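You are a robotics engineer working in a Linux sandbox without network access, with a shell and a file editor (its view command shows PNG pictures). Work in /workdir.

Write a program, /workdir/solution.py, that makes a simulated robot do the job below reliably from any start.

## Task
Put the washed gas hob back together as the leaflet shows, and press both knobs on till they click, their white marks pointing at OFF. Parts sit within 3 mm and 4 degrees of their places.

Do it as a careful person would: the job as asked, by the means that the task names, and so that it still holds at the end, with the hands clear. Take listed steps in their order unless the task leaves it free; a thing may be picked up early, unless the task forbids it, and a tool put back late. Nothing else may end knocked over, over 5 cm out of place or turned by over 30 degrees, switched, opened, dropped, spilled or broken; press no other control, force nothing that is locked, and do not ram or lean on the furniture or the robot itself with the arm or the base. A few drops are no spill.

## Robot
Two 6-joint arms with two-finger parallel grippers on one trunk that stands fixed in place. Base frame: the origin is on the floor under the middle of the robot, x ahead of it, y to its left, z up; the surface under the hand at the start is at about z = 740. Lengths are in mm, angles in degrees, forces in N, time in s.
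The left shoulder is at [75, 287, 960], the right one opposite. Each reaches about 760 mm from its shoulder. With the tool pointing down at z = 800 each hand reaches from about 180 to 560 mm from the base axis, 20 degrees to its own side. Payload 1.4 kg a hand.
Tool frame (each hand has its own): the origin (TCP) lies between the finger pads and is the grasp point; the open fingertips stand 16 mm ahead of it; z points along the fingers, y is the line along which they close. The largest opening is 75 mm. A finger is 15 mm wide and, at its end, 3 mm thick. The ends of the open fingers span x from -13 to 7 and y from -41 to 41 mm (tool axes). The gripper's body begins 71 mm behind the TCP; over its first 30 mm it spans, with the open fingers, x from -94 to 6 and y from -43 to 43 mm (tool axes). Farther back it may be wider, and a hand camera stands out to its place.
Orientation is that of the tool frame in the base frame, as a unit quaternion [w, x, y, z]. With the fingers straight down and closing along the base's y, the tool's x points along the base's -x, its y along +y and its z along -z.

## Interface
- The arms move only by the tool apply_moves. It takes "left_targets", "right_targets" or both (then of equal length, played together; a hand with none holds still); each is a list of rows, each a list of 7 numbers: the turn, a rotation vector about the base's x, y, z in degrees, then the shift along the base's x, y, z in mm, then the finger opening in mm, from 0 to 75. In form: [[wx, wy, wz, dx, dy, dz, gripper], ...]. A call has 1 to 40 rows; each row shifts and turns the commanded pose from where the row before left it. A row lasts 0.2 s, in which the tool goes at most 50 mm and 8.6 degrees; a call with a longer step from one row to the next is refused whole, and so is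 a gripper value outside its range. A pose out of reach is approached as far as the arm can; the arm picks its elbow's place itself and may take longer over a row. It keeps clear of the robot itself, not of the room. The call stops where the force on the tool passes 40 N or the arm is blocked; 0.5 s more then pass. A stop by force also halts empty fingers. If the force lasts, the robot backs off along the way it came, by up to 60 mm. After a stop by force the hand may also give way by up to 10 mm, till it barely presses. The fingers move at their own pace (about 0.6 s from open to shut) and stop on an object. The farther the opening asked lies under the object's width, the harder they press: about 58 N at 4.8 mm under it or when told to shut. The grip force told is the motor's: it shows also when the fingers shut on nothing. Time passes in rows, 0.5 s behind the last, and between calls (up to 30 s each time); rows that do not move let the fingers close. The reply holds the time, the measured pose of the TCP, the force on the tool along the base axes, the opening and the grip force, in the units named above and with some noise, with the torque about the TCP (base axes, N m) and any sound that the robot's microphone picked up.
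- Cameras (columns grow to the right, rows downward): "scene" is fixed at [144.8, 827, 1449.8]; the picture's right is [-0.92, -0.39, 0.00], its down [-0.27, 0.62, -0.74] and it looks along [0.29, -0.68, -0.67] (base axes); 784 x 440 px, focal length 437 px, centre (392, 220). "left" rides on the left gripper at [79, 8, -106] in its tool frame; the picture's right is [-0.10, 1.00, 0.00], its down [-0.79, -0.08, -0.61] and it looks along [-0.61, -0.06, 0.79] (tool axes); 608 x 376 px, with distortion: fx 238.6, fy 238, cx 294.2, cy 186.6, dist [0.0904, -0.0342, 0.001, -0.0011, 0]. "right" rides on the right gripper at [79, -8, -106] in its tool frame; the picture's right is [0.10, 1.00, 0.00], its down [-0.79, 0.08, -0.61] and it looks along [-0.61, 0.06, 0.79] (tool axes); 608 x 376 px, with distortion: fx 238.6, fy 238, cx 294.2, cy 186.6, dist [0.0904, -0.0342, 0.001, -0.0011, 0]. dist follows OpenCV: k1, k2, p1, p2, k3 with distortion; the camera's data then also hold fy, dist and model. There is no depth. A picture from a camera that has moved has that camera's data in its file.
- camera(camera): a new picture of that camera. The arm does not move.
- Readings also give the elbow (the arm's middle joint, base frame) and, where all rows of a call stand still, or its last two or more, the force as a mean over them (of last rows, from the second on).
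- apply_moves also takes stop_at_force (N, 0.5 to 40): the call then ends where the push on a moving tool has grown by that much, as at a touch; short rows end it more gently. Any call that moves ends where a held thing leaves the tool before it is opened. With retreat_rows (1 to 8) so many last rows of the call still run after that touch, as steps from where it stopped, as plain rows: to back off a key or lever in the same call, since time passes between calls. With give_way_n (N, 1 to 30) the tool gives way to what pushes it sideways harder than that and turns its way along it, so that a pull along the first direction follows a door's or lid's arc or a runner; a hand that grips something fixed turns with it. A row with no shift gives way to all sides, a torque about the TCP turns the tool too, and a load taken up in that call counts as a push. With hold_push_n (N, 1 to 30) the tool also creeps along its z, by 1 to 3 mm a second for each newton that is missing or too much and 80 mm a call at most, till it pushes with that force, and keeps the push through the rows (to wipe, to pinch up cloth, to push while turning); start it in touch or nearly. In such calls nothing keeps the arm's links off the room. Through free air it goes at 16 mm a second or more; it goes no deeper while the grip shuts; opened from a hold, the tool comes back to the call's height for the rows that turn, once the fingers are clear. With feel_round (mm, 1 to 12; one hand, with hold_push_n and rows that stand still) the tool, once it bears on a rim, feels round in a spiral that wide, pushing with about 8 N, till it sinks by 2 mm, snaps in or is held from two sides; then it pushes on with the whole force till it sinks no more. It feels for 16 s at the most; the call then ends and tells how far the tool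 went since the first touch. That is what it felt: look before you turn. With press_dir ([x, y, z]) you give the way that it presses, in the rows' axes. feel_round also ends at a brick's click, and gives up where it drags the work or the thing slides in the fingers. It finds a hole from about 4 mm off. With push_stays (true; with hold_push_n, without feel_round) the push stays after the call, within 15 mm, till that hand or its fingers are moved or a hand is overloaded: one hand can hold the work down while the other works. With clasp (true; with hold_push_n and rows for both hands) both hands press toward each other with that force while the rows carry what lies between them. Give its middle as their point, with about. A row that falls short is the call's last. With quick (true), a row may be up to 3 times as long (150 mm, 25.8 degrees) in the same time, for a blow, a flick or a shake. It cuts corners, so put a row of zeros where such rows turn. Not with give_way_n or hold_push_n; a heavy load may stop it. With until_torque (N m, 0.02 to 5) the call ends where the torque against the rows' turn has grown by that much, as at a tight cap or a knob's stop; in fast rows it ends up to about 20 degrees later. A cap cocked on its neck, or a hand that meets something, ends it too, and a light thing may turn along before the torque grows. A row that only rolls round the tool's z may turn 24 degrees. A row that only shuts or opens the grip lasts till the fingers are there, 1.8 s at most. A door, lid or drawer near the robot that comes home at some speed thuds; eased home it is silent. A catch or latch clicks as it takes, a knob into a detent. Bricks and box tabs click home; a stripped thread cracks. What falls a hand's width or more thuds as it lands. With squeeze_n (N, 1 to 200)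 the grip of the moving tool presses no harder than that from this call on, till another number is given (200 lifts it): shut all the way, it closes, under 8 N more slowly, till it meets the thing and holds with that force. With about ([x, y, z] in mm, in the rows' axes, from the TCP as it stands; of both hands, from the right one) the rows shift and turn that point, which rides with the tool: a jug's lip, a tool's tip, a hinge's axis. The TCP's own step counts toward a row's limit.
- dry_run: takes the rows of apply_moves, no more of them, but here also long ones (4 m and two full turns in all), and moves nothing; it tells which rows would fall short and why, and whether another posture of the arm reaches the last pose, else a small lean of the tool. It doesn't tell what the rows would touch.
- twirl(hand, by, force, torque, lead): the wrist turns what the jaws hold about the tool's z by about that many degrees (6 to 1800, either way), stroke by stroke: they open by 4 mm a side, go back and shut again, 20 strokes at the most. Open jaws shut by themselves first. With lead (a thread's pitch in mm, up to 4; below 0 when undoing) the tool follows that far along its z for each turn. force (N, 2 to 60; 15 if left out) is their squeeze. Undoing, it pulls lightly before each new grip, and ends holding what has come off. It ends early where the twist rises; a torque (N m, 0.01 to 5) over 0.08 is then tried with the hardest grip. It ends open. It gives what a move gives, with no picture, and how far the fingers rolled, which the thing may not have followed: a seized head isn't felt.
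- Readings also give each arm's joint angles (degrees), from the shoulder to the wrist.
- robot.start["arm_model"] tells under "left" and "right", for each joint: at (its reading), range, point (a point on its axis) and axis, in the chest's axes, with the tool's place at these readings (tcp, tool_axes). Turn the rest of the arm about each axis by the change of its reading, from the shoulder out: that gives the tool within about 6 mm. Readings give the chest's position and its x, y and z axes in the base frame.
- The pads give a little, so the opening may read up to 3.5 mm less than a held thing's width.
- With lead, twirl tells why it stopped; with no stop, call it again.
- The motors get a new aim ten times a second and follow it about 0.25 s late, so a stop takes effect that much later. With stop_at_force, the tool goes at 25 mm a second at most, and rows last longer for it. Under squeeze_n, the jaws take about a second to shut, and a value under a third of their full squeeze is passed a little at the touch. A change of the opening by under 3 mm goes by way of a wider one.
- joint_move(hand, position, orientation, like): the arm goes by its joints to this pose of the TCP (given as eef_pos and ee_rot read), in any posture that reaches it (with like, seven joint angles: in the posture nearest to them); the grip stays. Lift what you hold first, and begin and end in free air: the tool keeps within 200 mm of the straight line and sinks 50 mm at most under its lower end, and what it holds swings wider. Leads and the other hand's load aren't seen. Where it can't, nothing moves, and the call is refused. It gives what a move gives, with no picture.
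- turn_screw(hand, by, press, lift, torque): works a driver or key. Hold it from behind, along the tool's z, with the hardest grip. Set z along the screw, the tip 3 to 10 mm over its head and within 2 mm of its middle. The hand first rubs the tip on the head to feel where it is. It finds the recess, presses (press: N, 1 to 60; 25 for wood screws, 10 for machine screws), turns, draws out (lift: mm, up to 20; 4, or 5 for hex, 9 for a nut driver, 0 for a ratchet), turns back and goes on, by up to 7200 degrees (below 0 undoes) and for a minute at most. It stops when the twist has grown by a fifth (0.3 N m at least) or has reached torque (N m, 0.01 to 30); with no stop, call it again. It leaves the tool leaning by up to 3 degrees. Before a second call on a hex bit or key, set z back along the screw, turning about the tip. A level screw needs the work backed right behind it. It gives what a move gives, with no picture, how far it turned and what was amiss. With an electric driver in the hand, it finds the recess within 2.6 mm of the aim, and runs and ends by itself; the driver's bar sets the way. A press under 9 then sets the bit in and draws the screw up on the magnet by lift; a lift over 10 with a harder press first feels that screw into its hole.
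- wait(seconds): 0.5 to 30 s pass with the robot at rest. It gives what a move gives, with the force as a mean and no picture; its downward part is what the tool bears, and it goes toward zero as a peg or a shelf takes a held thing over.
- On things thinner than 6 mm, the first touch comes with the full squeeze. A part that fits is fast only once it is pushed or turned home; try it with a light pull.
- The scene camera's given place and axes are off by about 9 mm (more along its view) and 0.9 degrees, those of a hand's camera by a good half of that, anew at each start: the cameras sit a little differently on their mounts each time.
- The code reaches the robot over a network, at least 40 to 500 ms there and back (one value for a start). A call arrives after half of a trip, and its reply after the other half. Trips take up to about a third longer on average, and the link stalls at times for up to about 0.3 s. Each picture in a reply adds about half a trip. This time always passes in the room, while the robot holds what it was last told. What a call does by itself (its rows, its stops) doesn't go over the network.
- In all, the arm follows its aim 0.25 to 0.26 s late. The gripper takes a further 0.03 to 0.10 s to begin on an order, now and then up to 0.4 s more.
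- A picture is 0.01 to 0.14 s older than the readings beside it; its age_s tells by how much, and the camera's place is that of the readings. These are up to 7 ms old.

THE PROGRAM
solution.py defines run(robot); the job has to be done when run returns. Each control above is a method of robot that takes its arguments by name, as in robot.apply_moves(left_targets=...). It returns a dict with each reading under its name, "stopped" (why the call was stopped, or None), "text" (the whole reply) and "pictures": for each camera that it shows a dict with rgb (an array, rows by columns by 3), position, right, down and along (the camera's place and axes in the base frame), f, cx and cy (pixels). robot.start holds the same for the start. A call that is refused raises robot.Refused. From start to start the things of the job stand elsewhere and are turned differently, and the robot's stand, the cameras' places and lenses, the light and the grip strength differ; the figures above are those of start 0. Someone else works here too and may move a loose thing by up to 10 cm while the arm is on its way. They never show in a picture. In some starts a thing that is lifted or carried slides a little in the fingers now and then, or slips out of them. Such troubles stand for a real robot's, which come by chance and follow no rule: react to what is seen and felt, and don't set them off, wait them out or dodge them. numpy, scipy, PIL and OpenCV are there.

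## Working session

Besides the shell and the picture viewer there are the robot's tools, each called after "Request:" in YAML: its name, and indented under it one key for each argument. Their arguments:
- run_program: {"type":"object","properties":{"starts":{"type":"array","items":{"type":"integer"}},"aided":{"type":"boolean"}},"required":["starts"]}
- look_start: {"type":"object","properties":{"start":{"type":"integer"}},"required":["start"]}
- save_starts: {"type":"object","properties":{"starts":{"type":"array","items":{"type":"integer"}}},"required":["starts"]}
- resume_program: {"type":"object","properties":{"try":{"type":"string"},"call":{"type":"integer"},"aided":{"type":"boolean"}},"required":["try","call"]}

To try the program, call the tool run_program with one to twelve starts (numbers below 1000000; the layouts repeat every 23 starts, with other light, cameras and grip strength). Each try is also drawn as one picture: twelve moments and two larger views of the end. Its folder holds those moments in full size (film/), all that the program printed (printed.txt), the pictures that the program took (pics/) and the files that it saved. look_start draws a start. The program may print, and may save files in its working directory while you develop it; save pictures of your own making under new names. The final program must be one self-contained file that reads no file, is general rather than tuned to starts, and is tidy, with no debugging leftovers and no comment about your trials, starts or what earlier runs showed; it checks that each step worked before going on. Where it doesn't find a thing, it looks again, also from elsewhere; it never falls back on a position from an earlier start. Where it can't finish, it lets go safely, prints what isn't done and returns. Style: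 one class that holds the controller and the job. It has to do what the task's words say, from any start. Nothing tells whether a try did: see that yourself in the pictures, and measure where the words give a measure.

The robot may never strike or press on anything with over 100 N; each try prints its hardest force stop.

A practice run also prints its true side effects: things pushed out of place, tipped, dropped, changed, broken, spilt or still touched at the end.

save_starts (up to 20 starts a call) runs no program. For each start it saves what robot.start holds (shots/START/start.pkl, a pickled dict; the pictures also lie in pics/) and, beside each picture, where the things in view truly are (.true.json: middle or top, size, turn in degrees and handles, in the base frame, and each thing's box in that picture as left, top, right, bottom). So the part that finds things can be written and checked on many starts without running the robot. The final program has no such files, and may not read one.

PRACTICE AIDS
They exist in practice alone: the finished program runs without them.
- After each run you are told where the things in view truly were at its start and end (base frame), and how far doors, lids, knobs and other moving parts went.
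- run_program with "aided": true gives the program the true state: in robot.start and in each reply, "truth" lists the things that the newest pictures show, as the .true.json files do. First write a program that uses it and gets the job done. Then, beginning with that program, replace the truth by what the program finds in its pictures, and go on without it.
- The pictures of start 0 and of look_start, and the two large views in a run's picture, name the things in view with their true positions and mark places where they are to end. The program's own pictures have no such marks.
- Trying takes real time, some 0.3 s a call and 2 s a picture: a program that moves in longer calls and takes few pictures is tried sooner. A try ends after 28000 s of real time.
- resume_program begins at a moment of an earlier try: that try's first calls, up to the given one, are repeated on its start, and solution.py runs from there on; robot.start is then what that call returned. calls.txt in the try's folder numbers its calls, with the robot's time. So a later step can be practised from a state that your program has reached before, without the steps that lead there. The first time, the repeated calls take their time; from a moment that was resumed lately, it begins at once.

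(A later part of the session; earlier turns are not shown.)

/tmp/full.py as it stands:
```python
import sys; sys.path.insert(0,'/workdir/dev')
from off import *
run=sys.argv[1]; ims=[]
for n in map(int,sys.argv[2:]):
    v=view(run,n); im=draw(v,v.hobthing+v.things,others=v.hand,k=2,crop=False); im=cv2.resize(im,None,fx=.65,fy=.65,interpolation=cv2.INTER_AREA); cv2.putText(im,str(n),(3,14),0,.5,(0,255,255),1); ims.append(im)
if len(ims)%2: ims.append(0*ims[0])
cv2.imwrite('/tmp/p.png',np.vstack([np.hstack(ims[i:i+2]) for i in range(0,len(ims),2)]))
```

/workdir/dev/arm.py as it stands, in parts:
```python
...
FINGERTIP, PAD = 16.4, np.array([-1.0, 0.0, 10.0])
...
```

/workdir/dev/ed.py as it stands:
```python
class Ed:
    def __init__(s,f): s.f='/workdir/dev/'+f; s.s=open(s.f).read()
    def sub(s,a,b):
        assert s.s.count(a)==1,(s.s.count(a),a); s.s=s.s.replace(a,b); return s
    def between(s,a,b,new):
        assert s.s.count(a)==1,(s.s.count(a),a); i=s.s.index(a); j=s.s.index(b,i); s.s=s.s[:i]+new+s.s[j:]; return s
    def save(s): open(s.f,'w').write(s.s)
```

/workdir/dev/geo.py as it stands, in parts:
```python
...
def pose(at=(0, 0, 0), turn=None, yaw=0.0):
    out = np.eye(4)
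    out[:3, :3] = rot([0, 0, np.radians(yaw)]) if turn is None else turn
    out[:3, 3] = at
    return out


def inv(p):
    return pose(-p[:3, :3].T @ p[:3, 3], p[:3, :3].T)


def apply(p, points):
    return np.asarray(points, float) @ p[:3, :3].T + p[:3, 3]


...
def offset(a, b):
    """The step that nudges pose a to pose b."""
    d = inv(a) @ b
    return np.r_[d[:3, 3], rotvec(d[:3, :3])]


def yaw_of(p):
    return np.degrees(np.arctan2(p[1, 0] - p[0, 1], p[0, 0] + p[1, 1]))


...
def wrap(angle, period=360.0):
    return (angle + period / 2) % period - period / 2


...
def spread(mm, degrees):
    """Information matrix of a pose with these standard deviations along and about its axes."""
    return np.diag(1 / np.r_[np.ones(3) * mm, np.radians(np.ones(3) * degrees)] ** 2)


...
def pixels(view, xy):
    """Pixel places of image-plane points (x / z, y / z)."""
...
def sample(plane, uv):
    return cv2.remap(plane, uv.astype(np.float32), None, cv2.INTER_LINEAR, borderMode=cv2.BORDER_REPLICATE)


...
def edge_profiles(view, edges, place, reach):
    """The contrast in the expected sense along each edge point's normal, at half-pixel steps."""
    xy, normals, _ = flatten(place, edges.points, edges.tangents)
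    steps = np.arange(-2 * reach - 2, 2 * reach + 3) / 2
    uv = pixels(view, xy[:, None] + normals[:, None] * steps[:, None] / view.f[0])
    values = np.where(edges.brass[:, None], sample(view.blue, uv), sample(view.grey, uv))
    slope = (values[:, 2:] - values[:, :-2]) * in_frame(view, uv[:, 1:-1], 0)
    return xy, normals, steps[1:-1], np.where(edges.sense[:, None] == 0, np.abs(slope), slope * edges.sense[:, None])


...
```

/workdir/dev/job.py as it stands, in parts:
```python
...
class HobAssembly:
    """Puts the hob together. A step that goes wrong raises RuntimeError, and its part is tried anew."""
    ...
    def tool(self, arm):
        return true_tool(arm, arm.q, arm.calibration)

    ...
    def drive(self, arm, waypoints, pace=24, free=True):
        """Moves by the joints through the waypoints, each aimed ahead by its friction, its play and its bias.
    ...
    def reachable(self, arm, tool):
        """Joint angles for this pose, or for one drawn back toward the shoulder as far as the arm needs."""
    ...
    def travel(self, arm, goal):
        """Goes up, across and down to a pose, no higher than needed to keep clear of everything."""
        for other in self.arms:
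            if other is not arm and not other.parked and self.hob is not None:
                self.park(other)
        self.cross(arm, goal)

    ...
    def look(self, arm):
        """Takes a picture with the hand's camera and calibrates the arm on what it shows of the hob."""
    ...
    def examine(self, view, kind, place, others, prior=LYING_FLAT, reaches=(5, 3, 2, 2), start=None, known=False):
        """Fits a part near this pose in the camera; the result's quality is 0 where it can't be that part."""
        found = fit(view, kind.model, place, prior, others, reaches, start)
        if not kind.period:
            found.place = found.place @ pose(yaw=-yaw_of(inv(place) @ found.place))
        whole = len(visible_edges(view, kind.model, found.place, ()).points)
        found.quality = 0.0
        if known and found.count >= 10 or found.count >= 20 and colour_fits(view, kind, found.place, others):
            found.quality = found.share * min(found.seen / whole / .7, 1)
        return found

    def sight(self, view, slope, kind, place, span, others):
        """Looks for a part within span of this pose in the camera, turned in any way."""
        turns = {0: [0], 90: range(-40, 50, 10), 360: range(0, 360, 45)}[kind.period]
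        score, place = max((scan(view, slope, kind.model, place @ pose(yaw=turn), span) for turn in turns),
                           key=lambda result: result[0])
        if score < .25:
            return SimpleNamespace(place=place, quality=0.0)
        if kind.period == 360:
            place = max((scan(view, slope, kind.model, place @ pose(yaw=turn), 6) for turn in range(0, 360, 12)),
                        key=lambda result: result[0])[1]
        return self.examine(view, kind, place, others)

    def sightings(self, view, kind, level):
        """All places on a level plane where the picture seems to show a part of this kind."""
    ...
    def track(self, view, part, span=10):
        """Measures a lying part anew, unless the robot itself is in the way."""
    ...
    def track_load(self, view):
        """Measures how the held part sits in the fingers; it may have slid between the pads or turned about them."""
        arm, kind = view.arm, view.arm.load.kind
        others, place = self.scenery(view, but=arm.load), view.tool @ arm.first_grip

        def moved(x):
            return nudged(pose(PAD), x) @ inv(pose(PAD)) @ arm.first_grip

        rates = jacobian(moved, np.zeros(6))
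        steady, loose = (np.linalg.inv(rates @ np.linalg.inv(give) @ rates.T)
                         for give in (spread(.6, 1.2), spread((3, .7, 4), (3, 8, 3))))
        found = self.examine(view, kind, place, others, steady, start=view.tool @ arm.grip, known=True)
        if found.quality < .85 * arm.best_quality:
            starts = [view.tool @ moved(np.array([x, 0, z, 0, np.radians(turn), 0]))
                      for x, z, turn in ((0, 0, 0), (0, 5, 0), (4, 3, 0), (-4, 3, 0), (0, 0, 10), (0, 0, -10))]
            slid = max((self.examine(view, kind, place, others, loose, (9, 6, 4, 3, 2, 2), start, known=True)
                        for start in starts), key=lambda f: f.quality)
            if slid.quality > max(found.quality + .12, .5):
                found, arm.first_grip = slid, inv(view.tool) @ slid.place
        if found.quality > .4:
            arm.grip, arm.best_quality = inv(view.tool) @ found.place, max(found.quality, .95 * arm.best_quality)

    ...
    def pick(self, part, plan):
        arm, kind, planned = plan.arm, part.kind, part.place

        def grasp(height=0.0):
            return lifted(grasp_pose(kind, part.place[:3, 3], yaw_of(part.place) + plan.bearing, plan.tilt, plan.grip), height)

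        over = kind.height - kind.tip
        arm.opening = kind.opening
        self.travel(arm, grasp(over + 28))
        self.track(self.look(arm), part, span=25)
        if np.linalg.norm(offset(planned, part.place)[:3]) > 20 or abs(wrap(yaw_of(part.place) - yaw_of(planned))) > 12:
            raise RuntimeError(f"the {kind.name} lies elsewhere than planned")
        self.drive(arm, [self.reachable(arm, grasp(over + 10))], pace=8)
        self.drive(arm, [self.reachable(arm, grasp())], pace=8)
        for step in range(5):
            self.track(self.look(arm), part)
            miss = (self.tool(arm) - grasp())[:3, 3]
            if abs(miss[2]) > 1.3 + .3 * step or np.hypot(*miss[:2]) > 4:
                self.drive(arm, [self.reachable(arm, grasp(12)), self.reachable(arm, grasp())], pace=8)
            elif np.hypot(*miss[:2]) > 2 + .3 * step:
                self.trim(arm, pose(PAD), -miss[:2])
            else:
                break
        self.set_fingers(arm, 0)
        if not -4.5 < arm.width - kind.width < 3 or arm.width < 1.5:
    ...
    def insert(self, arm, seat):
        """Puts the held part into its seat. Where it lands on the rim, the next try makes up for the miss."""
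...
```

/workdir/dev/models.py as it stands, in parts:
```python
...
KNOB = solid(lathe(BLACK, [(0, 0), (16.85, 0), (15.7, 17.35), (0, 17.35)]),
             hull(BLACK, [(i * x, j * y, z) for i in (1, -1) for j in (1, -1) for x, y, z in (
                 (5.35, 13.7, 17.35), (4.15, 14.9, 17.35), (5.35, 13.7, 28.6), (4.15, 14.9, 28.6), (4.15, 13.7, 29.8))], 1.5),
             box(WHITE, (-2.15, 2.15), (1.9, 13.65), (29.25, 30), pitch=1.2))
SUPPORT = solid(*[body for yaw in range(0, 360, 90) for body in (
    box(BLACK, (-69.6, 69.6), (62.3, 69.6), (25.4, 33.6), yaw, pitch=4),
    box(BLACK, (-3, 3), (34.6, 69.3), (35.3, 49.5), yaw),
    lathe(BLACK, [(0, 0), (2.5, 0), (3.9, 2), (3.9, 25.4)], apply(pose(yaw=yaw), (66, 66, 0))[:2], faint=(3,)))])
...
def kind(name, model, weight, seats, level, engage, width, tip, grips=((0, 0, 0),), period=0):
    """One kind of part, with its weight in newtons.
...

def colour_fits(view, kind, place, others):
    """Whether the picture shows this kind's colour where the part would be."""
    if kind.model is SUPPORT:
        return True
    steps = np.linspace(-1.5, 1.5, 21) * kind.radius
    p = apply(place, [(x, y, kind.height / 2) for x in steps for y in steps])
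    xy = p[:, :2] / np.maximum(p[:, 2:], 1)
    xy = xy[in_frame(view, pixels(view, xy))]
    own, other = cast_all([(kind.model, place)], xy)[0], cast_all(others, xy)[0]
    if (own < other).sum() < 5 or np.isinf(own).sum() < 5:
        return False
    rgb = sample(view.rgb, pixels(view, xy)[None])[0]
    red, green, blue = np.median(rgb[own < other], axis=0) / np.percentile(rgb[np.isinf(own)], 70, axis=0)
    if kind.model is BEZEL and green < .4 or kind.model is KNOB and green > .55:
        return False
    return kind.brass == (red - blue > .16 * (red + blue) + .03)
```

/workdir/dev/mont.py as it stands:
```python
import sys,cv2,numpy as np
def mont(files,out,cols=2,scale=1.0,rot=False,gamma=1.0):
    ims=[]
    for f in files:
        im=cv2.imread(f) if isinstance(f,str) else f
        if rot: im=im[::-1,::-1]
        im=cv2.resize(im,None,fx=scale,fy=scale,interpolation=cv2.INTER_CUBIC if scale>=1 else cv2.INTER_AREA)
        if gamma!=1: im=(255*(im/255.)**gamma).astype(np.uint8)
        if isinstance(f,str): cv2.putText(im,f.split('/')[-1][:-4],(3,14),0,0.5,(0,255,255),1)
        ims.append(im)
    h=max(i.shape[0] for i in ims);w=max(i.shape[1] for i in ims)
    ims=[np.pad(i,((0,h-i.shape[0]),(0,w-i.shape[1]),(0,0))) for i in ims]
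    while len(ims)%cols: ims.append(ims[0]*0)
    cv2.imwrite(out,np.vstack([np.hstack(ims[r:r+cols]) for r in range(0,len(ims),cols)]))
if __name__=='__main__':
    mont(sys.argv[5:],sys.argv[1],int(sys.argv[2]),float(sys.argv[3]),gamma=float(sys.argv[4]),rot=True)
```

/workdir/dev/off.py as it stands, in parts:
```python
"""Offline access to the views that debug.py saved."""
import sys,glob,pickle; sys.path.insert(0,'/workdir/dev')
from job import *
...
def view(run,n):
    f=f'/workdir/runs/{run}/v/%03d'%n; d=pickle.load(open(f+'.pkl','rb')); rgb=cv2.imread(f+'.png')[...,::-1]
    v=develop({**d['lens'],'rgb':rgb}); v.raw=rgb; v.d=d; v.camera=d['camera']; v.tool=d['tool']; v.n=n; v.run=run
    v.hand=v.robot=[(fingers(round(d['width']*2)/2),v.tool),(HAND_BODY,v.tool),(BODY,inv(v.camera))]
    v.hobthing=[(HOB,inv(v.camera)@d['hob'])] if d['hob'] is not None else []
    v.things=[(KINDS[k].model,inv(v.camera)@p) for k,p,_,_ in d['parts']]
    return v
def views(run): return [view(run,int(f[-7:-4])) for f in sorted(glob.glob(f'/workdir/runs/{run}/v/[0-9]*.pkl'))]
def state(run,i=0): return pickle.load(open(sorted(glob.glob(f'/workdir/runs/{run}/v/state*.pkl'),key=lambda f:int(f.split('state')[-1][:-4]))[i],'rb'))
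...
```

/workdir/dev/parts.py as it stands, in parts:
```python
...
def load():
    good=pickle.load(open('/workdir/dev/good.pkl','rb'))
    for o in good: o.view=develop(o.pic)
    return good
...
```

View /tmp/p.png

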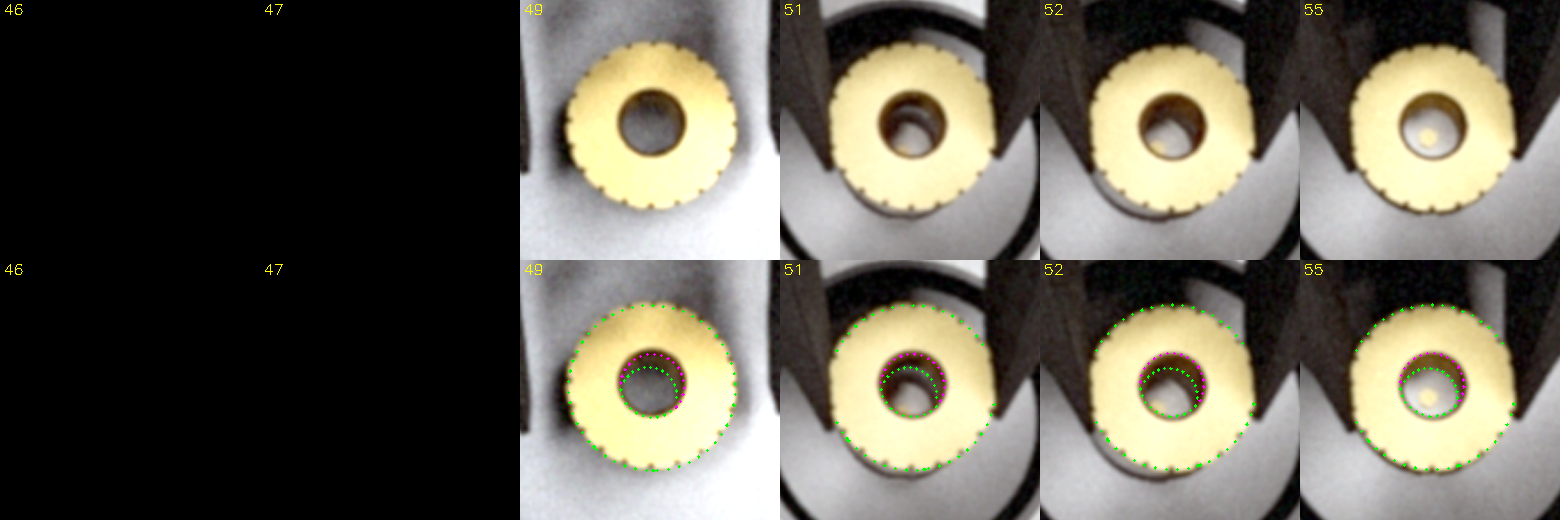

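```bash
cd /workdir/dev; cat > /tmp/crown.py <<'E'
import sys; sys.path.insert(0,'/workdir/dev')
import geo
from off import *
import inspect,re
src=inspect.getsource(geo.fit)
def variant(sign,info):
    s=src.replace('edges.sense','SW(edges)').replace('+= 25','+= %g'%info).replace('-25 *','-%g *'%info)
    g=dict(vars(geo)); g['SW']=lambda e:e.sense*np.where(e.brass,sign,1); exec(s,g); return g['fit']
V=[variant(1,25),variant(-1,25),variant(-1,4),variant(-1,1)]
tot=[[] for _ in V]
for run in sorted(glob.glob('/workdir/runs/02[4-6]*')):
    run=run.split('/')[-1]; seqs=[]; last=None
    for f in sorted(glob.glob(f'/workdir/runs/{run}/v/[0-9]*.pkl')):
        d=pickle.load(open(f,'rb')); h=[i for i,p in enumerate(d['parts']) if p[2] and p[0] in(1,2)]
        if h:
            if last!=h[0]: seqs.append([])
            seqs[-1].append((int(f[-7:-4]),h[0]))
        last=h[0] if h else None
    for seq in seqs:
        res=[[] for _ in V]; g0=None
        for n,i in seq[:8]:
            v=view(run,n); m,p=v.things[i]; oth=v.hand+v.hobthing+[t for j,t in enumerate(v.things) if j!=i]
            if g0 is None: g0=inv(v.tool)@p
            p=v.tool@g0
            for k,F in enumerate(V):
                a=F(v,m,p,spread(.6,1.2),oth,(5,3,2,2)); b=F(v,m,p,spread((3,.7,4),(3,8,3)),oth,(9,6,4,3,2,2))
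                res[k].append([a.share,b.share,*offset(p,b.place)[:3]])
        print(run,seq[0][0],len(seq),' | '.join('%.2f %.2f z%+.1f sd%.1f'%(*np.mean(r,0)[[0,1,4]],np.std(r,0)[4]) for r in res))
        for k in range(len(V)): tot[k]+=res[k]
for t in tot: t=np.array(t); print(t[:,:2].mean(0),np.sqrt((t[:,2:]**2).mean(0)),(t[:,1]>t[:,0]+.12).mean())
E
python3 /tmp/crown.py
```

```text
024_start21 38 6 0.80 0.81 z-0.1 sd0.0 | 0.80 0.81 z-0.1 sd0.0 | 0.79 0.81 z-0.0 sd0.1 | 0.79 0.81 z-0.0 sd0.1
024_start21 47 4 0.82 0.82 z-0.1 sd0.1 | 0.82 0.82 z-0.0 sd0.2 | 0.82 0.82 z-0.0 sd0.1 | 0.82 0.82 z+0.0 sd0.2
024_start21 55 4 0.69 0.77 z-0.9 sd0.1 | 0.69 0.76 z-0.9 sd0.1 | 0.70 0.76 z-0.9 sd0.1 | 0.70 0.76 z-0.9 sd0.1
024_start7 32 5 0.61 0.61 z-0.3 sd0.0 | 0.61 0.61 z-0.3 sd0.0 | 0.62 0.61 z-0.3 sd0.0 | 0.60 0.61 z-0.3 sd0.1
024_start7 41 4 0.78 0.81 z+0.1 sd0.2 | 0.79 0.81 z+0.1 sd0.2 | 0.78 0.81 z+0.1 sd0.2 | 0.79 0.81 z+0.0 sd0.1
025_start1 36 4 0.78 0.78 z+0.1 sd0.1 | 0.78 0.78 z+0.0 sd0.1 | 0.77 0.77 z+0.1 sd0.2 | 0.78 0.78 z+0.2 sd0.3
025_start1 44 4 0.83 0.83 z+0.0 sd0.1 | 0.83 0.83 z+0.0 sd0.1 | 0.83 0.84 z+0.0 sd0.1 | 0.83 0.83 z+0.0 sd0.1
025_start1 53 5 0.71 0.71 z-0.4 sd0.1 | 0.72 0.71 z-0.3 sd0.1 | 0.70 0.73 z-0.4 sd0.1 | 0.72 0.73 z-0.4 sd0.1
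025_start13 43 11 0.77 0.79 z-0.6 sd0.1 | 0.77 0.78 z-0.6 sd0.1 | 0.76 0.78 z-0.6 sd0.1 | 0.75 0.79 z-0.5 sd0.1
025_start13 63 16 0.76 0.78 z-0.2 sd0.2 | 0.76 0.79 z-0.2 sd0.2 | 0.76 0.78 z-0.2 sd0.1 | 0.77 0.78 z-0.1 sd0.1
025_start17 35 4 0.72 0.73 z-0.3 sd0.1 | 0.72 0.73 z-0.3 sd0.1 | 0.72 0.72 z-0.5 sd0.1 | 0.72 0.72 z-0.7 sd0.1
025_start17 43 6 0.67 0.71 z-0.2 sd0.2 | 0.68 0.71 z-0.3 sd0.2 | 0.69 0.71 z-0.3 sd0.2 | 0.68 0.71 z-0.3 sd0.2
025_start17 52 29 0.63 0.73 z+1.8 sd1.2 | 0.65 0.71 z+2.0 sd1.2 | 0.64 0.71 z+1.7 sd1.3 | 0.66 0.74 z+1.4 sd1.4
025_start17 85 5 0.71 0.72 z-0.6 sd0.2 | 0.71 0.72 z-0.6 sd0.2 | 0.71 0.73 z-0.6 sd0.1 | 0.70 0.73 z-0.5 sd0.1
025_start5 37 4 0.87 0.87 z+0.5 sd0.0 | 0.87 0.88 z+0.6 sd0.0 | 0.86 0.88 z+0.6 sd0.0 | 0.85 0.87 z+0.7 sd0.0
025_start5 45 7 0.81 0.80 z-0.2 sd0.0 | 0.81 0.81 z-0.2 sd0.0 | 0.82 0.81 z-0.2 sd0.0 | 0.81 0.81 z-0.2 sd0.0
025_start5 55 7 0.80 0.84 z-0.1 sd0.4 | 0.79 0.84 z-0.1 sd0.4 | 0.80 0.84 z-0.0 sd0.3 | 0.82 0.85 z-0.0 sd0.3
026_start0 37 4 0.74 0.76 z+0.8 sd0.2 | 0.74 0.76 z+0.7 sd0.2 | 0.75 0.76 z+0.7 sd0.2 | 0.74 0.75 z+0.7 sd0.1
026_start0 44 4 0.70 0.73 z+0.4 sd0.1 | 0.69 0.70 z+0.4 sd0.1 | 0.69 0.71 z+0.4 sd0.1 | 0.68 0.71 z+0.4 sd0.1
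026_start13 34 6 0.82 0.80 z-0.6 sd0.1 | 0.82 0.80 z-0.6 sd0.1 | 0.81 0.81 z-0.6 sd0.1 | 0.81 0.80 z-0.6 sd0.1
026_start13 46 4 0.82 0.80 z+0.1 sd0.1 | 0.81 0.81 z+0.2 sd0.1 | 0.81 0.82 z+0.2 sd0.1 | 0.81 0.82 z+0.3 sd0.1
026_start17 36 3 0.74 0.75 z-0.9 sd0.1 | 0.75 0.74 z-0.9 sd0.1 | 0.74 0.74 z-0.9 sd0.2 | 0.74 0.74 z-0.9 sd0.3
026_start17 42 5 0.69 0.68 z-0.2 sd0.2 | 0.68 0.69 z-0.2 sd0.1 | 0.69 0.68 z-0.2 sd0.2 | 0.69 0.69 z-0.2 sd0.2
026_start17 50 22 0.53 0.67 z+1.5 sd0.9 | 0.53 0.66 z+1.6 sd0.9 | 0.57 0.68 z+1.5 sd1.3 | 0.62 0.72 z+1.0 sd1.3
026_start17 78 10 0.65 0.69 z+0.5 sd0.9 | 0.65 0.69 z+0.4 sd0.9 | 0.66 0.69 z+0.5 sd0.8 | 0.67 0.72 z+0.3 sd0.7
026_start18 35 5 0.70 0.71 z-0.6 sd0.0 | 0.69 0.69 z-0.6 sd0.0 | 0.70 0.70 z-0.6 sd0.0 | 0.69 0.70 z-0.6 sd0.0
026_start18 43 3 0.78 0.81 z-0.0 sd0.2 | 0.78 0.81 z-0.1 sd0.1 | 0.78 0.81 z-0.0 sd0.2 | 0.80 0.81 z-0.0 sd0.2
026_start18 50 5 0.72 0.74 z-0.0 sd0.2 | 0.72 0.74 z+0.0 sd0.2 | 0.72 0.74 z-0.0 sd0.2 | 0.72 0.74 z-0.0 sd0.2
[0.73 0.76] [0.46 0.14 0.81] 0.07432432432432433
[0.73 0.75] [0.45 0.13 0.84] 0.060810810810810814
[0.73 0.76] [0.42 0.11 0.83] 0.04054054054054054
[0.74 0.76] [0.42 0.11 0.74] 0.0472972972972973
```

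```bash
cd /workdir/dev; cat > /tmp/e.py <<'E'
from ed import Ed
Ed('models.py').sub('''def colour_fits(view, kind, place, others):
    """Whether the picture shows this kind's colour where the part would be."""
    if kind.model is SUPPORT:
        return True
''','''def mark_fits(view, place):
    """Whether the picture allows a knob's white mark to be on that end of its bar where this pose has it."""
    p = apply(place, [[(x, end * y, 30) for x in (-1, 0, 1) for y in (5, 8, 11)] for end in (1, -1)])
    here, opposite = sample(view.grey, pixels(view, p[..., :2] / p[..., 2:])).mean(1)
    return here > opposite - 10


def colour_fits(view, kind, place, others):
    """Whether the picture shows this kind's colour where the part would be."""
    if kind.model is SUPPORT:
        return True
''').save()
e=Ed('job.py')
e.sub('''        if known and found.count >= 10 or found.count >= 20 and colour_fits(view, kind, found.place, others):
            found.quality = found.share * min(found.seen / whole / .7, 1)
''','''        if known and found.count >= 10 or found.count >= 20 and colour_fits(view, kind, found.place, others):
            if kind.model is not KNOB or mark_fits(view, found.place):
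                found.quality = found.share * min(found.seen / whole / .7, 1)
''')
e.sub('''                        key=lambda result: result[0])[1]
        return self.examine''','''                        key=lambda result: result[0])[1]
            return max((self.examine(view, kind, place @ pose(yaw=turn), others) for turn in (0, 180)), key=lambda f: f.quality)
        return self.examine''')
e.sub('''            if slid.quality > max(found.quality + .12, .5):
''','''            # A gleaming part looks nearer than it is, so a slide upward needs better proof.
            risen = view.camera[2, :3] @ (apply(slid.place @ inv(arm.first_grip), PAD) - apply(view.tool, PAD))
            if slid.quality > max(found.quality + np.interp(risen, [.5, 3], [.12, .4]), .5):
''')
e.between('''        over = kind.height - kind.tip
''','''            miss = (self.tool(arm) - grasp())''','''        def follow(span):
            self.track(self.look(arm), part, span)
            if np.linalg.norm(offset(planned, part.place)[:3]) > 20 or abs(wrap(yaw_of(part.place) - yaw_of(planned))) > 12:
                raise RuntimeError(f"the {kind.name} lies elsewhere than planned")

        over = kind.height - kind.tip
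        arm.opening = kind.opening
        self.travel(arm, grasp(over + 28))
        follow(25)
        self.drive(arm, [self.reachable(arm, grasp(over + 10))], pace=8)
        self.drive(arm, [self.reachable(arm, grasp())], pace=8)
        for step in range(5):
            follow(10)
''').save()
E
PYTHONPATH=. python3 /tmp/e.py; cat > /tmp/mk.py <<'E'
import sys; sys.path.insert(0,'/workdir/dev')
from off import *
for run in sorted(glob.glob('/workdir/runs/02[4-6]*')):
    run=run.split('/')[-1]; o=[]
    for f in sorted(glob.glob(f'/workdir/runs/{run}/v/[0-9]*.pkl')):
        d=pickle.load(open(f,'rb'))
        ks=[i for i,p in enumerate(d['parts']) if p[0]==7 and np.linalg.norm(p[1][:3,3]-d['camera'][:3,3])<200 and (inv(d['camera'])@p[1])[2,3]>90 and np.hypot(*(inv(d['camera'])@p[1])[:2,3])<70]
        for i in ks:
            v=view(run,int(f[-7:-4])); place=v.things[i][1]
            p = apply(place, [[(x, end * y, 30) for x in (-1, 0, 1) for y in (5, 8, 11)] for end in (1, -1)])
            o.append('%d:%d/%d'%(v.n,*sample(v.grey, pixels(v, p[..., :2] / p[..., 2:])).mean(1)))
    print(run,*o)
E
python3 /tmp/mk.py
```

```text
024_start21 131:163/8 132:95/5 133:94/6 134:72/5 135:82/6 136:85/8 137:83/7 138:81/8 139:138/12 141:64/4 142:103/2 143:110/4 144:68/2 145:91/50 146:93/49 147:93/49 148:90/47 149:92/50 150:92/48 151:130/61
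024_start7 122:118/1 123:1/1 125:40/20 127:118/1 128:71/1 129:55/0 130:138/8 131:136/8 132:138/9 133:155/4 135:101/7 136:91/5 137:88/43 138:91/45 139:89/46 140:89/43 141:88/34 142:150/59
025_start1 27:11/13 28:118/57 126:119/8 127:90/6 128:32/0 129:33/1 130:33/0 131:124/50 132:132/36 133:80/10 134:73/10 135:72/10 136:76/14 137:77/14 138:76/14 139:71/11 140:118/38 141:135/43 142:81/34 143:65/33 144:44/3 145:44/2 146:43/4 147:155/9
025_start13
025_start17
025_start5 127:42/1 128:35/1 129:13/0 130:97/1 131:92/1 132:92/2 133:92/1 134:91/1 135:149/3 136:103/37 137:98/9 138:118/13 139:118/12 140:91/7 141:93/14 142:96/14 143:94/13 144:96/15 145:95/15 146:95/12 147:134/19
026_start0 27:50/143 28:11/13 29:42/149 50:104/3 112:133/3 113:73/1 114:78/1 115:22/2 116:26/2 117:24/2 118:25/1 119:23/2 120:98/5 122:1/78 123:2/80 124:2/77 125:70/0 126:12/2 127:138/120 128:121/44 129:55/17 130:31/6 131:53/10 132:55/25 133:54/16 134:54/17 135:54/19 136:54/9 137:125/48
026_start13 113:130/32 114:104/10 115:85/9 116:90/50 117:91/50 118:89/49 119:91/51 120:90/51 121:92/49 122:148/67 123:151/7 124:87/1 125:83/1 126:60/1 127:22/0 128:23/0 129:19/0 130:17/0 131:20/0 132:123/49
026_start17 149:125/3 150:18/0 151:8/0 152:8/0 153:7/1 154:89/3 156:11/9 157:51/7 158:26/3 159:42/6 160:41/6 161:38/4 162:40/5 163:38/4 164:37/4 165:139/15 166:114/45 167:33/0 168:12/1 169:39/12 170:37/12 171:40/14 172:159/28
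026_start18 124:126/22 125:85/3 126:38/1 127:38/1 128:35/1 129:33/1 130:35/1 131:36/1 132:39/1 133:35/1 134:37/1 135:158/6 136:148/41 137:41/1 138:26/1 139:11/0 140:44/0 141:40/0 142:37/0 143:39/0 144:37/0 145:38/0 146:28/0 147:137/43
```

Request:
run_program:
  starts: [2,4,6,9]
  aided: true

```text
start 2: the program ran to its end; ended at 826 s after 399 calls; force stops 0; side effects: none; picture: runs/027_start2/film.png
truly, at the start (base frame, mm): gas hob middle [580.0, -61.0, 776.0], turned -89.0 degrees; drip ring middle [429.0, 377.0, 748.0], turned -168.0 degrees; large burner crown middle [335.0, -291.0, 749.0], turned -42.0 degrees; large burner cap middle [429.0, 237.0, 748.0], turned 15.0 degrees; pan support middle [697.0, 281.0, 765.0], turned 169.0 degrees; knob bezel middle [386.0, -195.0, 744.0], turned 145.0 degrees; drip ring middle [417.0, -448.0, 748.0], turned -77.0 degrees; small burner crown middle [368.0, 85.0, 749.0], turned 146.0 degrees; small burner cap middle [450.0, -299.0, 748.0], turned -94.0 degrees; pan support middle [689.0, -358.0, 765.0], turned -100.0 degrees; knob bezel middle [369.0, -119.0, 744.0], turned -27.0 degrees; hob knob middle [414.0, -18.0, 755.0], turned -155.0 degrees; hob knob middle [558.0, -449.0, 755.0], turned 67.0 degrees
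truly, at the end (base frame, mm): gas hob middle [580.0, -61.0, 776.0], turned -89.0 degrees; drip ring middle [613.0, 32.0, 798.0], turned 173.0 degrees; large burner crown middle [613.0, 32.0, 811.0], turned -1.0 degrees; large burner cap middle [613.0, 32.0, 822.0], turned -3.0 degrees; pan support middle [612.0, 32.0, 815.0], turned -179.0 degrees; knob bezel middle [493.0, -156.0, 794.0], turned 127.0 degrees; drip ring middle [616.0, -154.0, 798.0], turned -27.0 degrees; small burner crown middle [616.0, -154.0, 811.0], turned 118.0 degrees; small burner cap middle [615.0, -154.0, 822.0], turned -123.0 degrees; pan support middle [616.0, -155.0, 815.0], turned -89.0 degrees; knob bezel middle [491.0, 30.0, 794.0], turned 4.0 degrees; hob knob middle [490.0, 30.0, 814.0], turned -90.0 degrees; hob knob middle [493.0, -156.0, 814.0], turned -89.0 degrees
The hob is put together.

start 4: the program ran to its end; ended at 799 s after 383 calls; force stops 0; side effects: none; picture: runs/027_start4/film.png
truly, at the start (base frame, mm): gas hob middle [487.0, -27.0, 776.0], turned -88.0 degrees; drip ring middle [289.0, 371.0, 748.0], turned 140.0 degrees; large burner crown middle [267.0, -293.0, 749.0], turned 83.0 degrees; large burner cap middle [309.0, 136.0, 748.0], turned -176.0 degrees; pan support middle [515.0, 276.0, 765.0], turned 103.0 degrees; knob bezel middle [312.0, 29.0, 744.0], turned -115.0 degrees; drip ring middle [328.0, -409.0, 748.0], turned -178.0 degrees; small burner crown middle [321.0, 243.0, 749.0], turned 56.0 degrees; small burner cap middle [283.0, -215.0, 748.0], turned -80.0 degrees; pan support middle [499.0, -381.0, 765.0], turned -164.0 degrees; knob bezel middle [298.0, -102.0, 744.0], turned -58.0 degrees; hob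 knob middle [298.0, -35.0, 755.0], turned 96.0 degrees; hob knob middle [358.0, -297.0, 755.0], turned -51.0 degrees; potato middle [480.0, 740.0, 937.0], turned 90.0 degrees; colander middle [180.0, 780.0, 953.0], turned 110.0 degrees
truly, at the end (base frame, mm): gas hob middle [487.0, -27.0, 776.0], turned -88.0 degrees; drip ring middle [519.0, 67.0, 798.0], turned 61.0 degrees; large burner crown middle [517.0, 67.0, 811.0], turned 134.0 degrees; large burner cap middle [517.0, 67.0, 822.0], turned -175.0 degrees; pan support middle [518.0, 67.0, 815.0], turned 92.0 degrees; knob bezel middle [396.0, 63.0, 794.0], turned -113.0 degrees; drip ring middle [525.0, -118.0, 798.0], turned -136.0 degrees; small burner crown middle [524.0, -118.0, 811.0], turned 6.0 degrees; small burner cap middle [525.0, -118.0, 822.0], turned -99.0 degrees; pan support middle [525.0, -119.0, 815.0], turned -88.0 degrees; knob bezel middle [402.0, -122.0, 794.0], turned -78.0 degrees; hob knob middle [396.0, 63.0, 814.0], turned -88.0 degrees; hob knob middle [402.0, -123.0, 814.0], turned -88.0 degrees; colander middle [180.0, 780.0, 953.0], turned 110.0 degrees
The hob is put together.

start 6: the program ran to its end; ended at 765 s after 362 calls; force stops 0; side effects: none; picture: runs/027_start6/film.png
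truly, at the start (base frame, mm): gas hob middle [548.0, 27.0, 776.0], turned -87.0 degrees; drip ring middle [384.0, 406.0, 748.0], turned -160.0 degrees; large burner crown middle [380.0, -248.0, 749.0], turned -88.0 degrees; large burner cap middle [351.0, 160.0, 748.0], turned -93.0 degrees; pan support middle [609.0, 336.0, 765.0], turned 118.0 degrees; knob bezel middle [374.0, 60.0, 744.0], turned 173.0 degrees; drip ring middle [398.0, -408.0, 748.0], turned 105.0 degrees; small burner crown middle [331.0, 279.0, 749.0], turned 64.0 degrees; small burner cap middle [376.0, -73.0, 748.0], turned -90.0 degrees; pan support middle [602.0, -322.0, 765.0], turned -28.0 degrees; knob bezel middle [334.0, -142.0, 744.0], turned 97.0 degrees; hob knob middle [303.0, -57.0, 755.0], turned 121.0 degrees; hob knob middle [451.0, -218.0, 755.0], turned -167.0 degrees
truly, at the end (base frame, mm): gas hob middle [548.0, 27.0, 776.0], turned -87.0 degrees; drip ring middle [577.0, 122.0, 798.0], turned 142.0 degrees; large burner crown middle [578.0, 121.0, 811.0], turned -45.0 degrees; large burner cap middle [577.0, 122.0, 822.0], turned -80.0 degrees; pan support middle [578.0, 121.0, 815.0], turned 93.0 degrees; knob bezel middle [456.0, 116.0, 794.0], turned 147.0 degrees; drip ring middle [587.0, -64.0, 798.0], turned 161.0 degrees; small burner crown middle [587.0, -64.0, 811.0], turned 27.0 degrees; small burner cap middle [587.0, -64.0, 822.0], turned -86.0 degrees; pan support middle [587.0, -63.0, 815.0], turned 3.0 degrees; knob bezel middle [464.0, -69.0, 794.0], turned 71.0 degrees; hob knob middle [455.0, 116.0, 814.0], turned -86.0 degrees; hob knob middle [464.0, -70.0, 814.0], turned -87.0 degrees
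Trying again: the hob knob is not where it was
The hob is put together.

start 9: the program ran to its end; ended at 1298 s after 463 calls; force stops 0; side effects: none; picture: runs/027_start9/film.png
truly, at the start (base frame, mm): gas hob middle [526.0, -19.0, 776.0], turned -87.0 degrees; drip ring middle [356.0, 367.0, 748.0], turned -3.0 degrees; large burner crown middle [333.0, -322.0, 749.0], turned 37.0 degrees; large burner cap middle [327.0, 114.0, 748.0], turned -92.0 degrees; pan support middle [579.0, 337.0, 765.0], turned 158.0 degrees; knob bezel middle [332.0, 48.0, 744.0], turned -90.0 degrees; drip ring middle [396.0, -465.0, 748.0], turned -43.0 degrees; small burner crown middle [414.0, 224.0, 749.0], turned -161.0 degrees; small burner cap middle [344.0, -194.0, 748.0], turned -50.0 degrees; pan support middle [612.0, -375.0, 765.0], turned 92.0 degrees; knob bezel middle [300.0, 181.0, 744.0], turned -3.0 degrees; hob knob middle [358.0, -121.0, 755.0], turned -78.0 degrees; hob knob middle [487.0, -263.0, 755.0], turned -59.0 degrees
truly, at the end (base frame, mm): gas hob middle [526.0, -19.0, 776.0], turned -87.0 degrees; drip ring middle [554.0, 76.0, 798.0], turned -28.0 degrees; large burner crown middle [333.0, -322.0, 749.0], turned 37.0 degrees; large burner cap middle [327.0, 114.0, 748.0], turned -92.0 degrees; pan support middle [579.0, 337.0, 765.0], turned 158.0 degrees; knob bezel middle [332.0, 48.0, 744.0], turned -90.0 degrees; drip ring middle [566.0, -110.0, 798.0], turned 11.0 degrees; small burner crown middle [469.0, 257.0, 749.0], turned -153.0 degrees; small burner cap middle [344.0, -194.0, 748.0], turned -50.0 degrees; pan support middle [612.0, -375.0, 765.0], turned 92.0 degrees; knob bezel middle [300.0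, 181.0, 744.0], turned -3.0 degrees; hob knob middle [358.0, -121.0, 755.0], turned -78.0 degrees; hob knob middle [487.0, -263.0, 755.0], turned -59.0 degrees; colander middle [230.0, 780.0, 953.0], turned 110.0 degrees
Trying again: a large burner crown is not to be found
Trying again: a large burner crown is not to be found
Trying again: a large burner crown is not to be found
Trying again: a large burner crown is not to be found
Trying again: a large burner crown is not to be found
Trying again: a large burner crown is not to be found
Trying again: a large burner crown is not to be found
Trying again: the large burner crown is not where it was
Trying again: a large burner crown is not to be found
Trying again: the large burner crown is not where it was
Not in place: large burner crown, small burner crown, large burner cap, small burner cap, pan support, pan support, knob bezel, knob bezel, hob knob, hob knob
```

```bash
cd /workdir; grep -E "found|collect|PLAN|TROUBLE|SEARCH|INSTALL" runs/027_start9/log.txt | cut -c1-150 | head -50; grep -E "look" runs/027_start9/log.txt | head -16 | cut -c1-100
```

```text
31 81   found hob knob [ 492.9 -264.2  740. ] yaw -58 q 0.90
31 81   found pan support [ 617.7 -376.7  740.9] yaw 2 q 0.90
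31 81   found pan support [584.1 336.4 740.1] yaw -22 q 0.89
31 81   found large burner cap [333.9 112.9 739.5] yaw 0 q 0.88
31 81   found hob knob [ 364.9 -121.3  739.9] yaw -79 q 0.85
31 81   found knob bezel [305.4 180.1 739.7] yaw -0 q 0.83
31 81   found small burner crown [ 346.3 -318.8  739.9] yaw 0 q 0.82
31 81   found knob bezel [338.4  48.2 739.8] yaw 0 q 0.81
31 81   found small burner cap [ 350.5 -194.5  739.8] yaw -0 q 0.77
31 81   found drip ring [361.4 365.9 739.6] yaw -0 q 0.64
31 81   found drip ring [ 402.1 -466.6  740.1] yaw -0 q 0.59
31 81 collect 84.8s missing ['large burner crown']
31 81 INSTALL drip ring 0 real 132 cpu 51
31 81 PLAN drip ring left grip (0, 51.4, -15) tilt 11 az 40 -> 13 cost 0.4 final [562.   74.7 791. ] 0.5s
50 147 INSTALL drip ring 1 real 164 cpu 53
50 147 PLAN drip ring right grip (0, 51.4, -15) tilt 11 az 0 -> 53 cost 0.3 final [ 570.8 -111.1  791. ] 0.5s
74 192 INSTALL large burner crown 0 real 195 cpu 56
74 192 SEARCH large burner crown None
76 195 collect 0.5s missing ['large burner crown']
78 200 collect 0.5s missing ['large burner crown']
80 204 collect 0.7s missing ['large burner crown']
82 209 collect 0.6s missing ['large burner crown']
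85 222 collect 0.3s missing ['large burner crown']
87 226 collect 0.5s missing ['large burner crown']
89 231 collect 0.5s missing ['large burner crown']
91 236 collect 0.5s missing ['large burner crown']
94 248 collect 0.5s missing ['large burner crown']
96 252 collect 0.5s missing ['large burner crown']
98 257 collect 0.7s missing ['large burner crown']
100 261 collect 0.5s missing ['large burner crown']
103 274 collect 0.4s missing ['large burner crown']
105 279 collect 0.5s missing ['large burner crown']
107 284 collect 0.5s missing ['large burner crown']
109 288 collect 0.5s missing ['large burner crown']
109 288 TROUBLE a large burner crown is not to be found
111 293 SEARCH large burner crown None
114 304 collect 0.4s missing ['large burner crown']
116 308 collect 0.5s missing ['large burner crown']
118 313 collect 0.7s missing ['large burner crown']
120 318 collect 0.6s missing ['large burner crown']
123 330 collect 0.3s missing ['large burner crown']
125 334 collect 0.6s missing ['large burner crown']
127 339 collect 0.4s missing ['large burner crown']
129 344 collect 0.5s missing ['large burner crown']
132 356 collect 0.5s missing ['large burner crown']
134 360 collect 0.4s missing ['large burner crown']
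136 364 collect 0.7s missing ['large burner crown']
138 369 collect 0.6s missing ['large burner crown']
141 382 collect 0.4s missing ['large burner crown']
143 387 collect 0.6s missing ['large burner crown']
4 15 look 1 left hob 0.92 831 innov [3.4 -0.7 -3.5 | -0.2 -1.2 0.1]
6 22 look 2 left hob 0.88 627 innov [0.5 0.3 1.0 | -0.0 -0.1 0.1]
8 26 look 3 left hob 0.91 723 innov [0.3 0.3 0.3 | 0.1 0.2 0.2]
10 30 look 4 left hob 0.90 803 innov [-0.6 -0.4 0.1 | -0.1 -0.1 -0.1]
12 34 look 5 left hob 0.92 461 innov [-0.4 0.7 -0.1 | 0.0 -0.0 -0.2]
14 38 look 6 left hob 0.92 410 innov [1.6 -1.9 0.5 | 0.6 0.0 0.0]
16 43 look 7 left hob 0.90 374 innov [-0.6 -0.8 -0.4 | -0.1 0.1 0.1]
19 53 look 8 right hob 0.93 858 innov [-3.0 -6.5 4.5 | 2.6 0.7 -2.0]
21 59 look 9 right hob 0.89 662 innov [-0.2 0.4 -0.2 | -0.4 0.1 0.2]
23 63 look 10 right hob 0.93 718 innov [-0.5 0.2 0.7 | -0.0 0.3 -0.2]
25 67 look 11 right hob 0.92 773 innov [-0.2 -0.3 -0.3 | 0.1 -0.0 0.0]
27 71 look 12 right hob 0.95 504 innov [-0.8 0.9 -0.4 | -0.1 -0.1 0.0]
29 77 look 13 right hob 0.93 421 innov [-0.5 1.7 -0.0 | -0.5 -0.1 0.1]
31 81 look 14 right hob 0.94 321 innov [0.1 0.2 0.5 | -0.1 0.0 0.0]
34 120 look 15 left hob 0.75 6 innov [0.1 0.2 0.1 | -0.0 -0.0 -0.1]
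37 124 look 16 left hob 0.00 0 innov [0.0 0.0 0.0 | -0.0 -0.0 -0.0]
```

```bash
cd /workdir; grep -E "found|PLAN hob|TROUBLE|SEARCH|examine hob knob" runs/027_start6/log.txt | cut -c1-150 | grep -E "knob" | grep -v bezel | head -30
```

```text
31 81   found hob knob [301.6 -55.8 740. ] yaw 122 q 0.89
31 81   found hob knob [ 452.5 -216.2  739.1] yaw -166 q 0.84
291 611 PLAN hob knob left grip (0, 0, 0) tilt 11 az -128 -> 23 cost 2.4 final [452.5 118.2 800. ] 0.3s
295 629   examine hob knob q 0.99 share 0.99 n 135 [-0.2 1.7 -0.3 | -0.0 0.0 -0.3]
298 633   examine hob knob q 0.93 share 0.93 n 110 [-0.3 0.4 0.3 | 0.1 0.1 0.3]
319 672   examine hob knob q 0.91 share 0.91 n 121 [-0.1 0.2 -0.0 | 0.1 -0.1 0.2]
319 672   examine hob knob q 0.96 share 0.96 n 123 [-0.2 0.5 -0.3 | 0.4 0.1 0.9]
319 672   examine hob knob q 0.95 share 0.95 n 123 [-0.2 0.5 -0.4 | 0.3 0.1 0.9]
319 672   examine hob knob q 0.94 share 0.94 n 120 [-0.2 0.6 -0.4 | 0.3 0.1 0.9]
319 672 PLAN hob knob right grip (0, 0, 0) tilt 11 az -56 -> 23 cost 1.6 final [462.9 -67.5 800. ] 0.3s
322 686   examine hob knob q 0.00 share 0.07 n 10 [-1.4 -0.8 -0.0 | 0.0 -0.0 -0.0]
322 686 TROUBLE the hob knob is not where it was
324 690 SEARCH hob knob [ 452.5 -216.2  739.1]
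326 695   found hob knob [ 380.3 -159.   739.8] yaw -159 q 0.90
326 695 PLAN hob knob right grip (0, 0, 0) tilt 20 az 1 -> 73 cost 1.5 final [462.9 -67.5 800. ] 0.3s
328 704   examine hob knob q 0.97 share 0.97 n 159 [-0.9 0.7 -0.4 | 0.2 -0.1 -0.7]
331 708   examine hob knob q 0.82 share 0.82 n 105 [0.1 0.1 -0.1 | -0.0 -0.0 0.4]
333 711   examine hob knob q 0.84 share 0.84 n 107 [-0.1 0.2 -0.2 | -0.1 -0.1 -0.2]
358 752   examine hob knob q 0.97 share 0.97 n 158 [-0.3 0.2 -0.2 | 0.3 0.2 0.3]
358 752   examine hob knob q 0.98 share 0.98 n 144 [-1.8 0.6 -1.3 | 0.6 1.4 0.8]
358 752   examine hob knob q 0.98 share 0.98 n 144 [-1.8 0.6 -1.3 | 0.6 1.3 0.9]
358 752   examine hob knob q 0.98 share 0.98 n 144 [-1.8 0.6 -1.3 | 0.7 1.4 0.8]
```

```bash
cd /workdir; python3 /tmp/full.py 027_start9 6 7 13 14; cat > /tmp/s.py <<'E'
import sys; sys.path.insert(0,'/workdir/dev')
from off import *
run=sys.argv[1]; ks=list(map(int,sys.argv[2].split(',')))
s=HobAssembly.__new__(HobAssembly); s.parts=[]
for n in map(int,sys.argv[3:]):
    v=view(run,n); s.hob=v.d['hob']; s.front=s.hob; v.arm=SimpleNamespace(load=None)
    for k in ks:
        for p in s.sightings(v,KINDS[k],TABLE): print(n,KINDS[k].name,p.place[:3,3],'%.2f'%p.quality)
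E
python3 /tmp/s.py 027_start9 1,2 5 6 7 12 13 14
```

```text
5 small burner crown [420.19 223.45 740.04] 0.65
5 small burner crown [420.08 223.42 740.14] 0.65
5 small burner crown [420.16 223.43 740.06] 0.65
5 small burner crown [420.02 223.4  740.21] 0.65
6 small burner crown [418.98 223.16 739.86] 0.73
12 small burner crown [ 346.25 -318.77  739.89] 0.82
13 large burner crown [ 339.6  -322.72  740.13] 0.79
13 large burner crown [ 339.69 -322.69  739.99] 0.80
13 large burner crown [ 339.85 -322.46  739.94] 0.79
```

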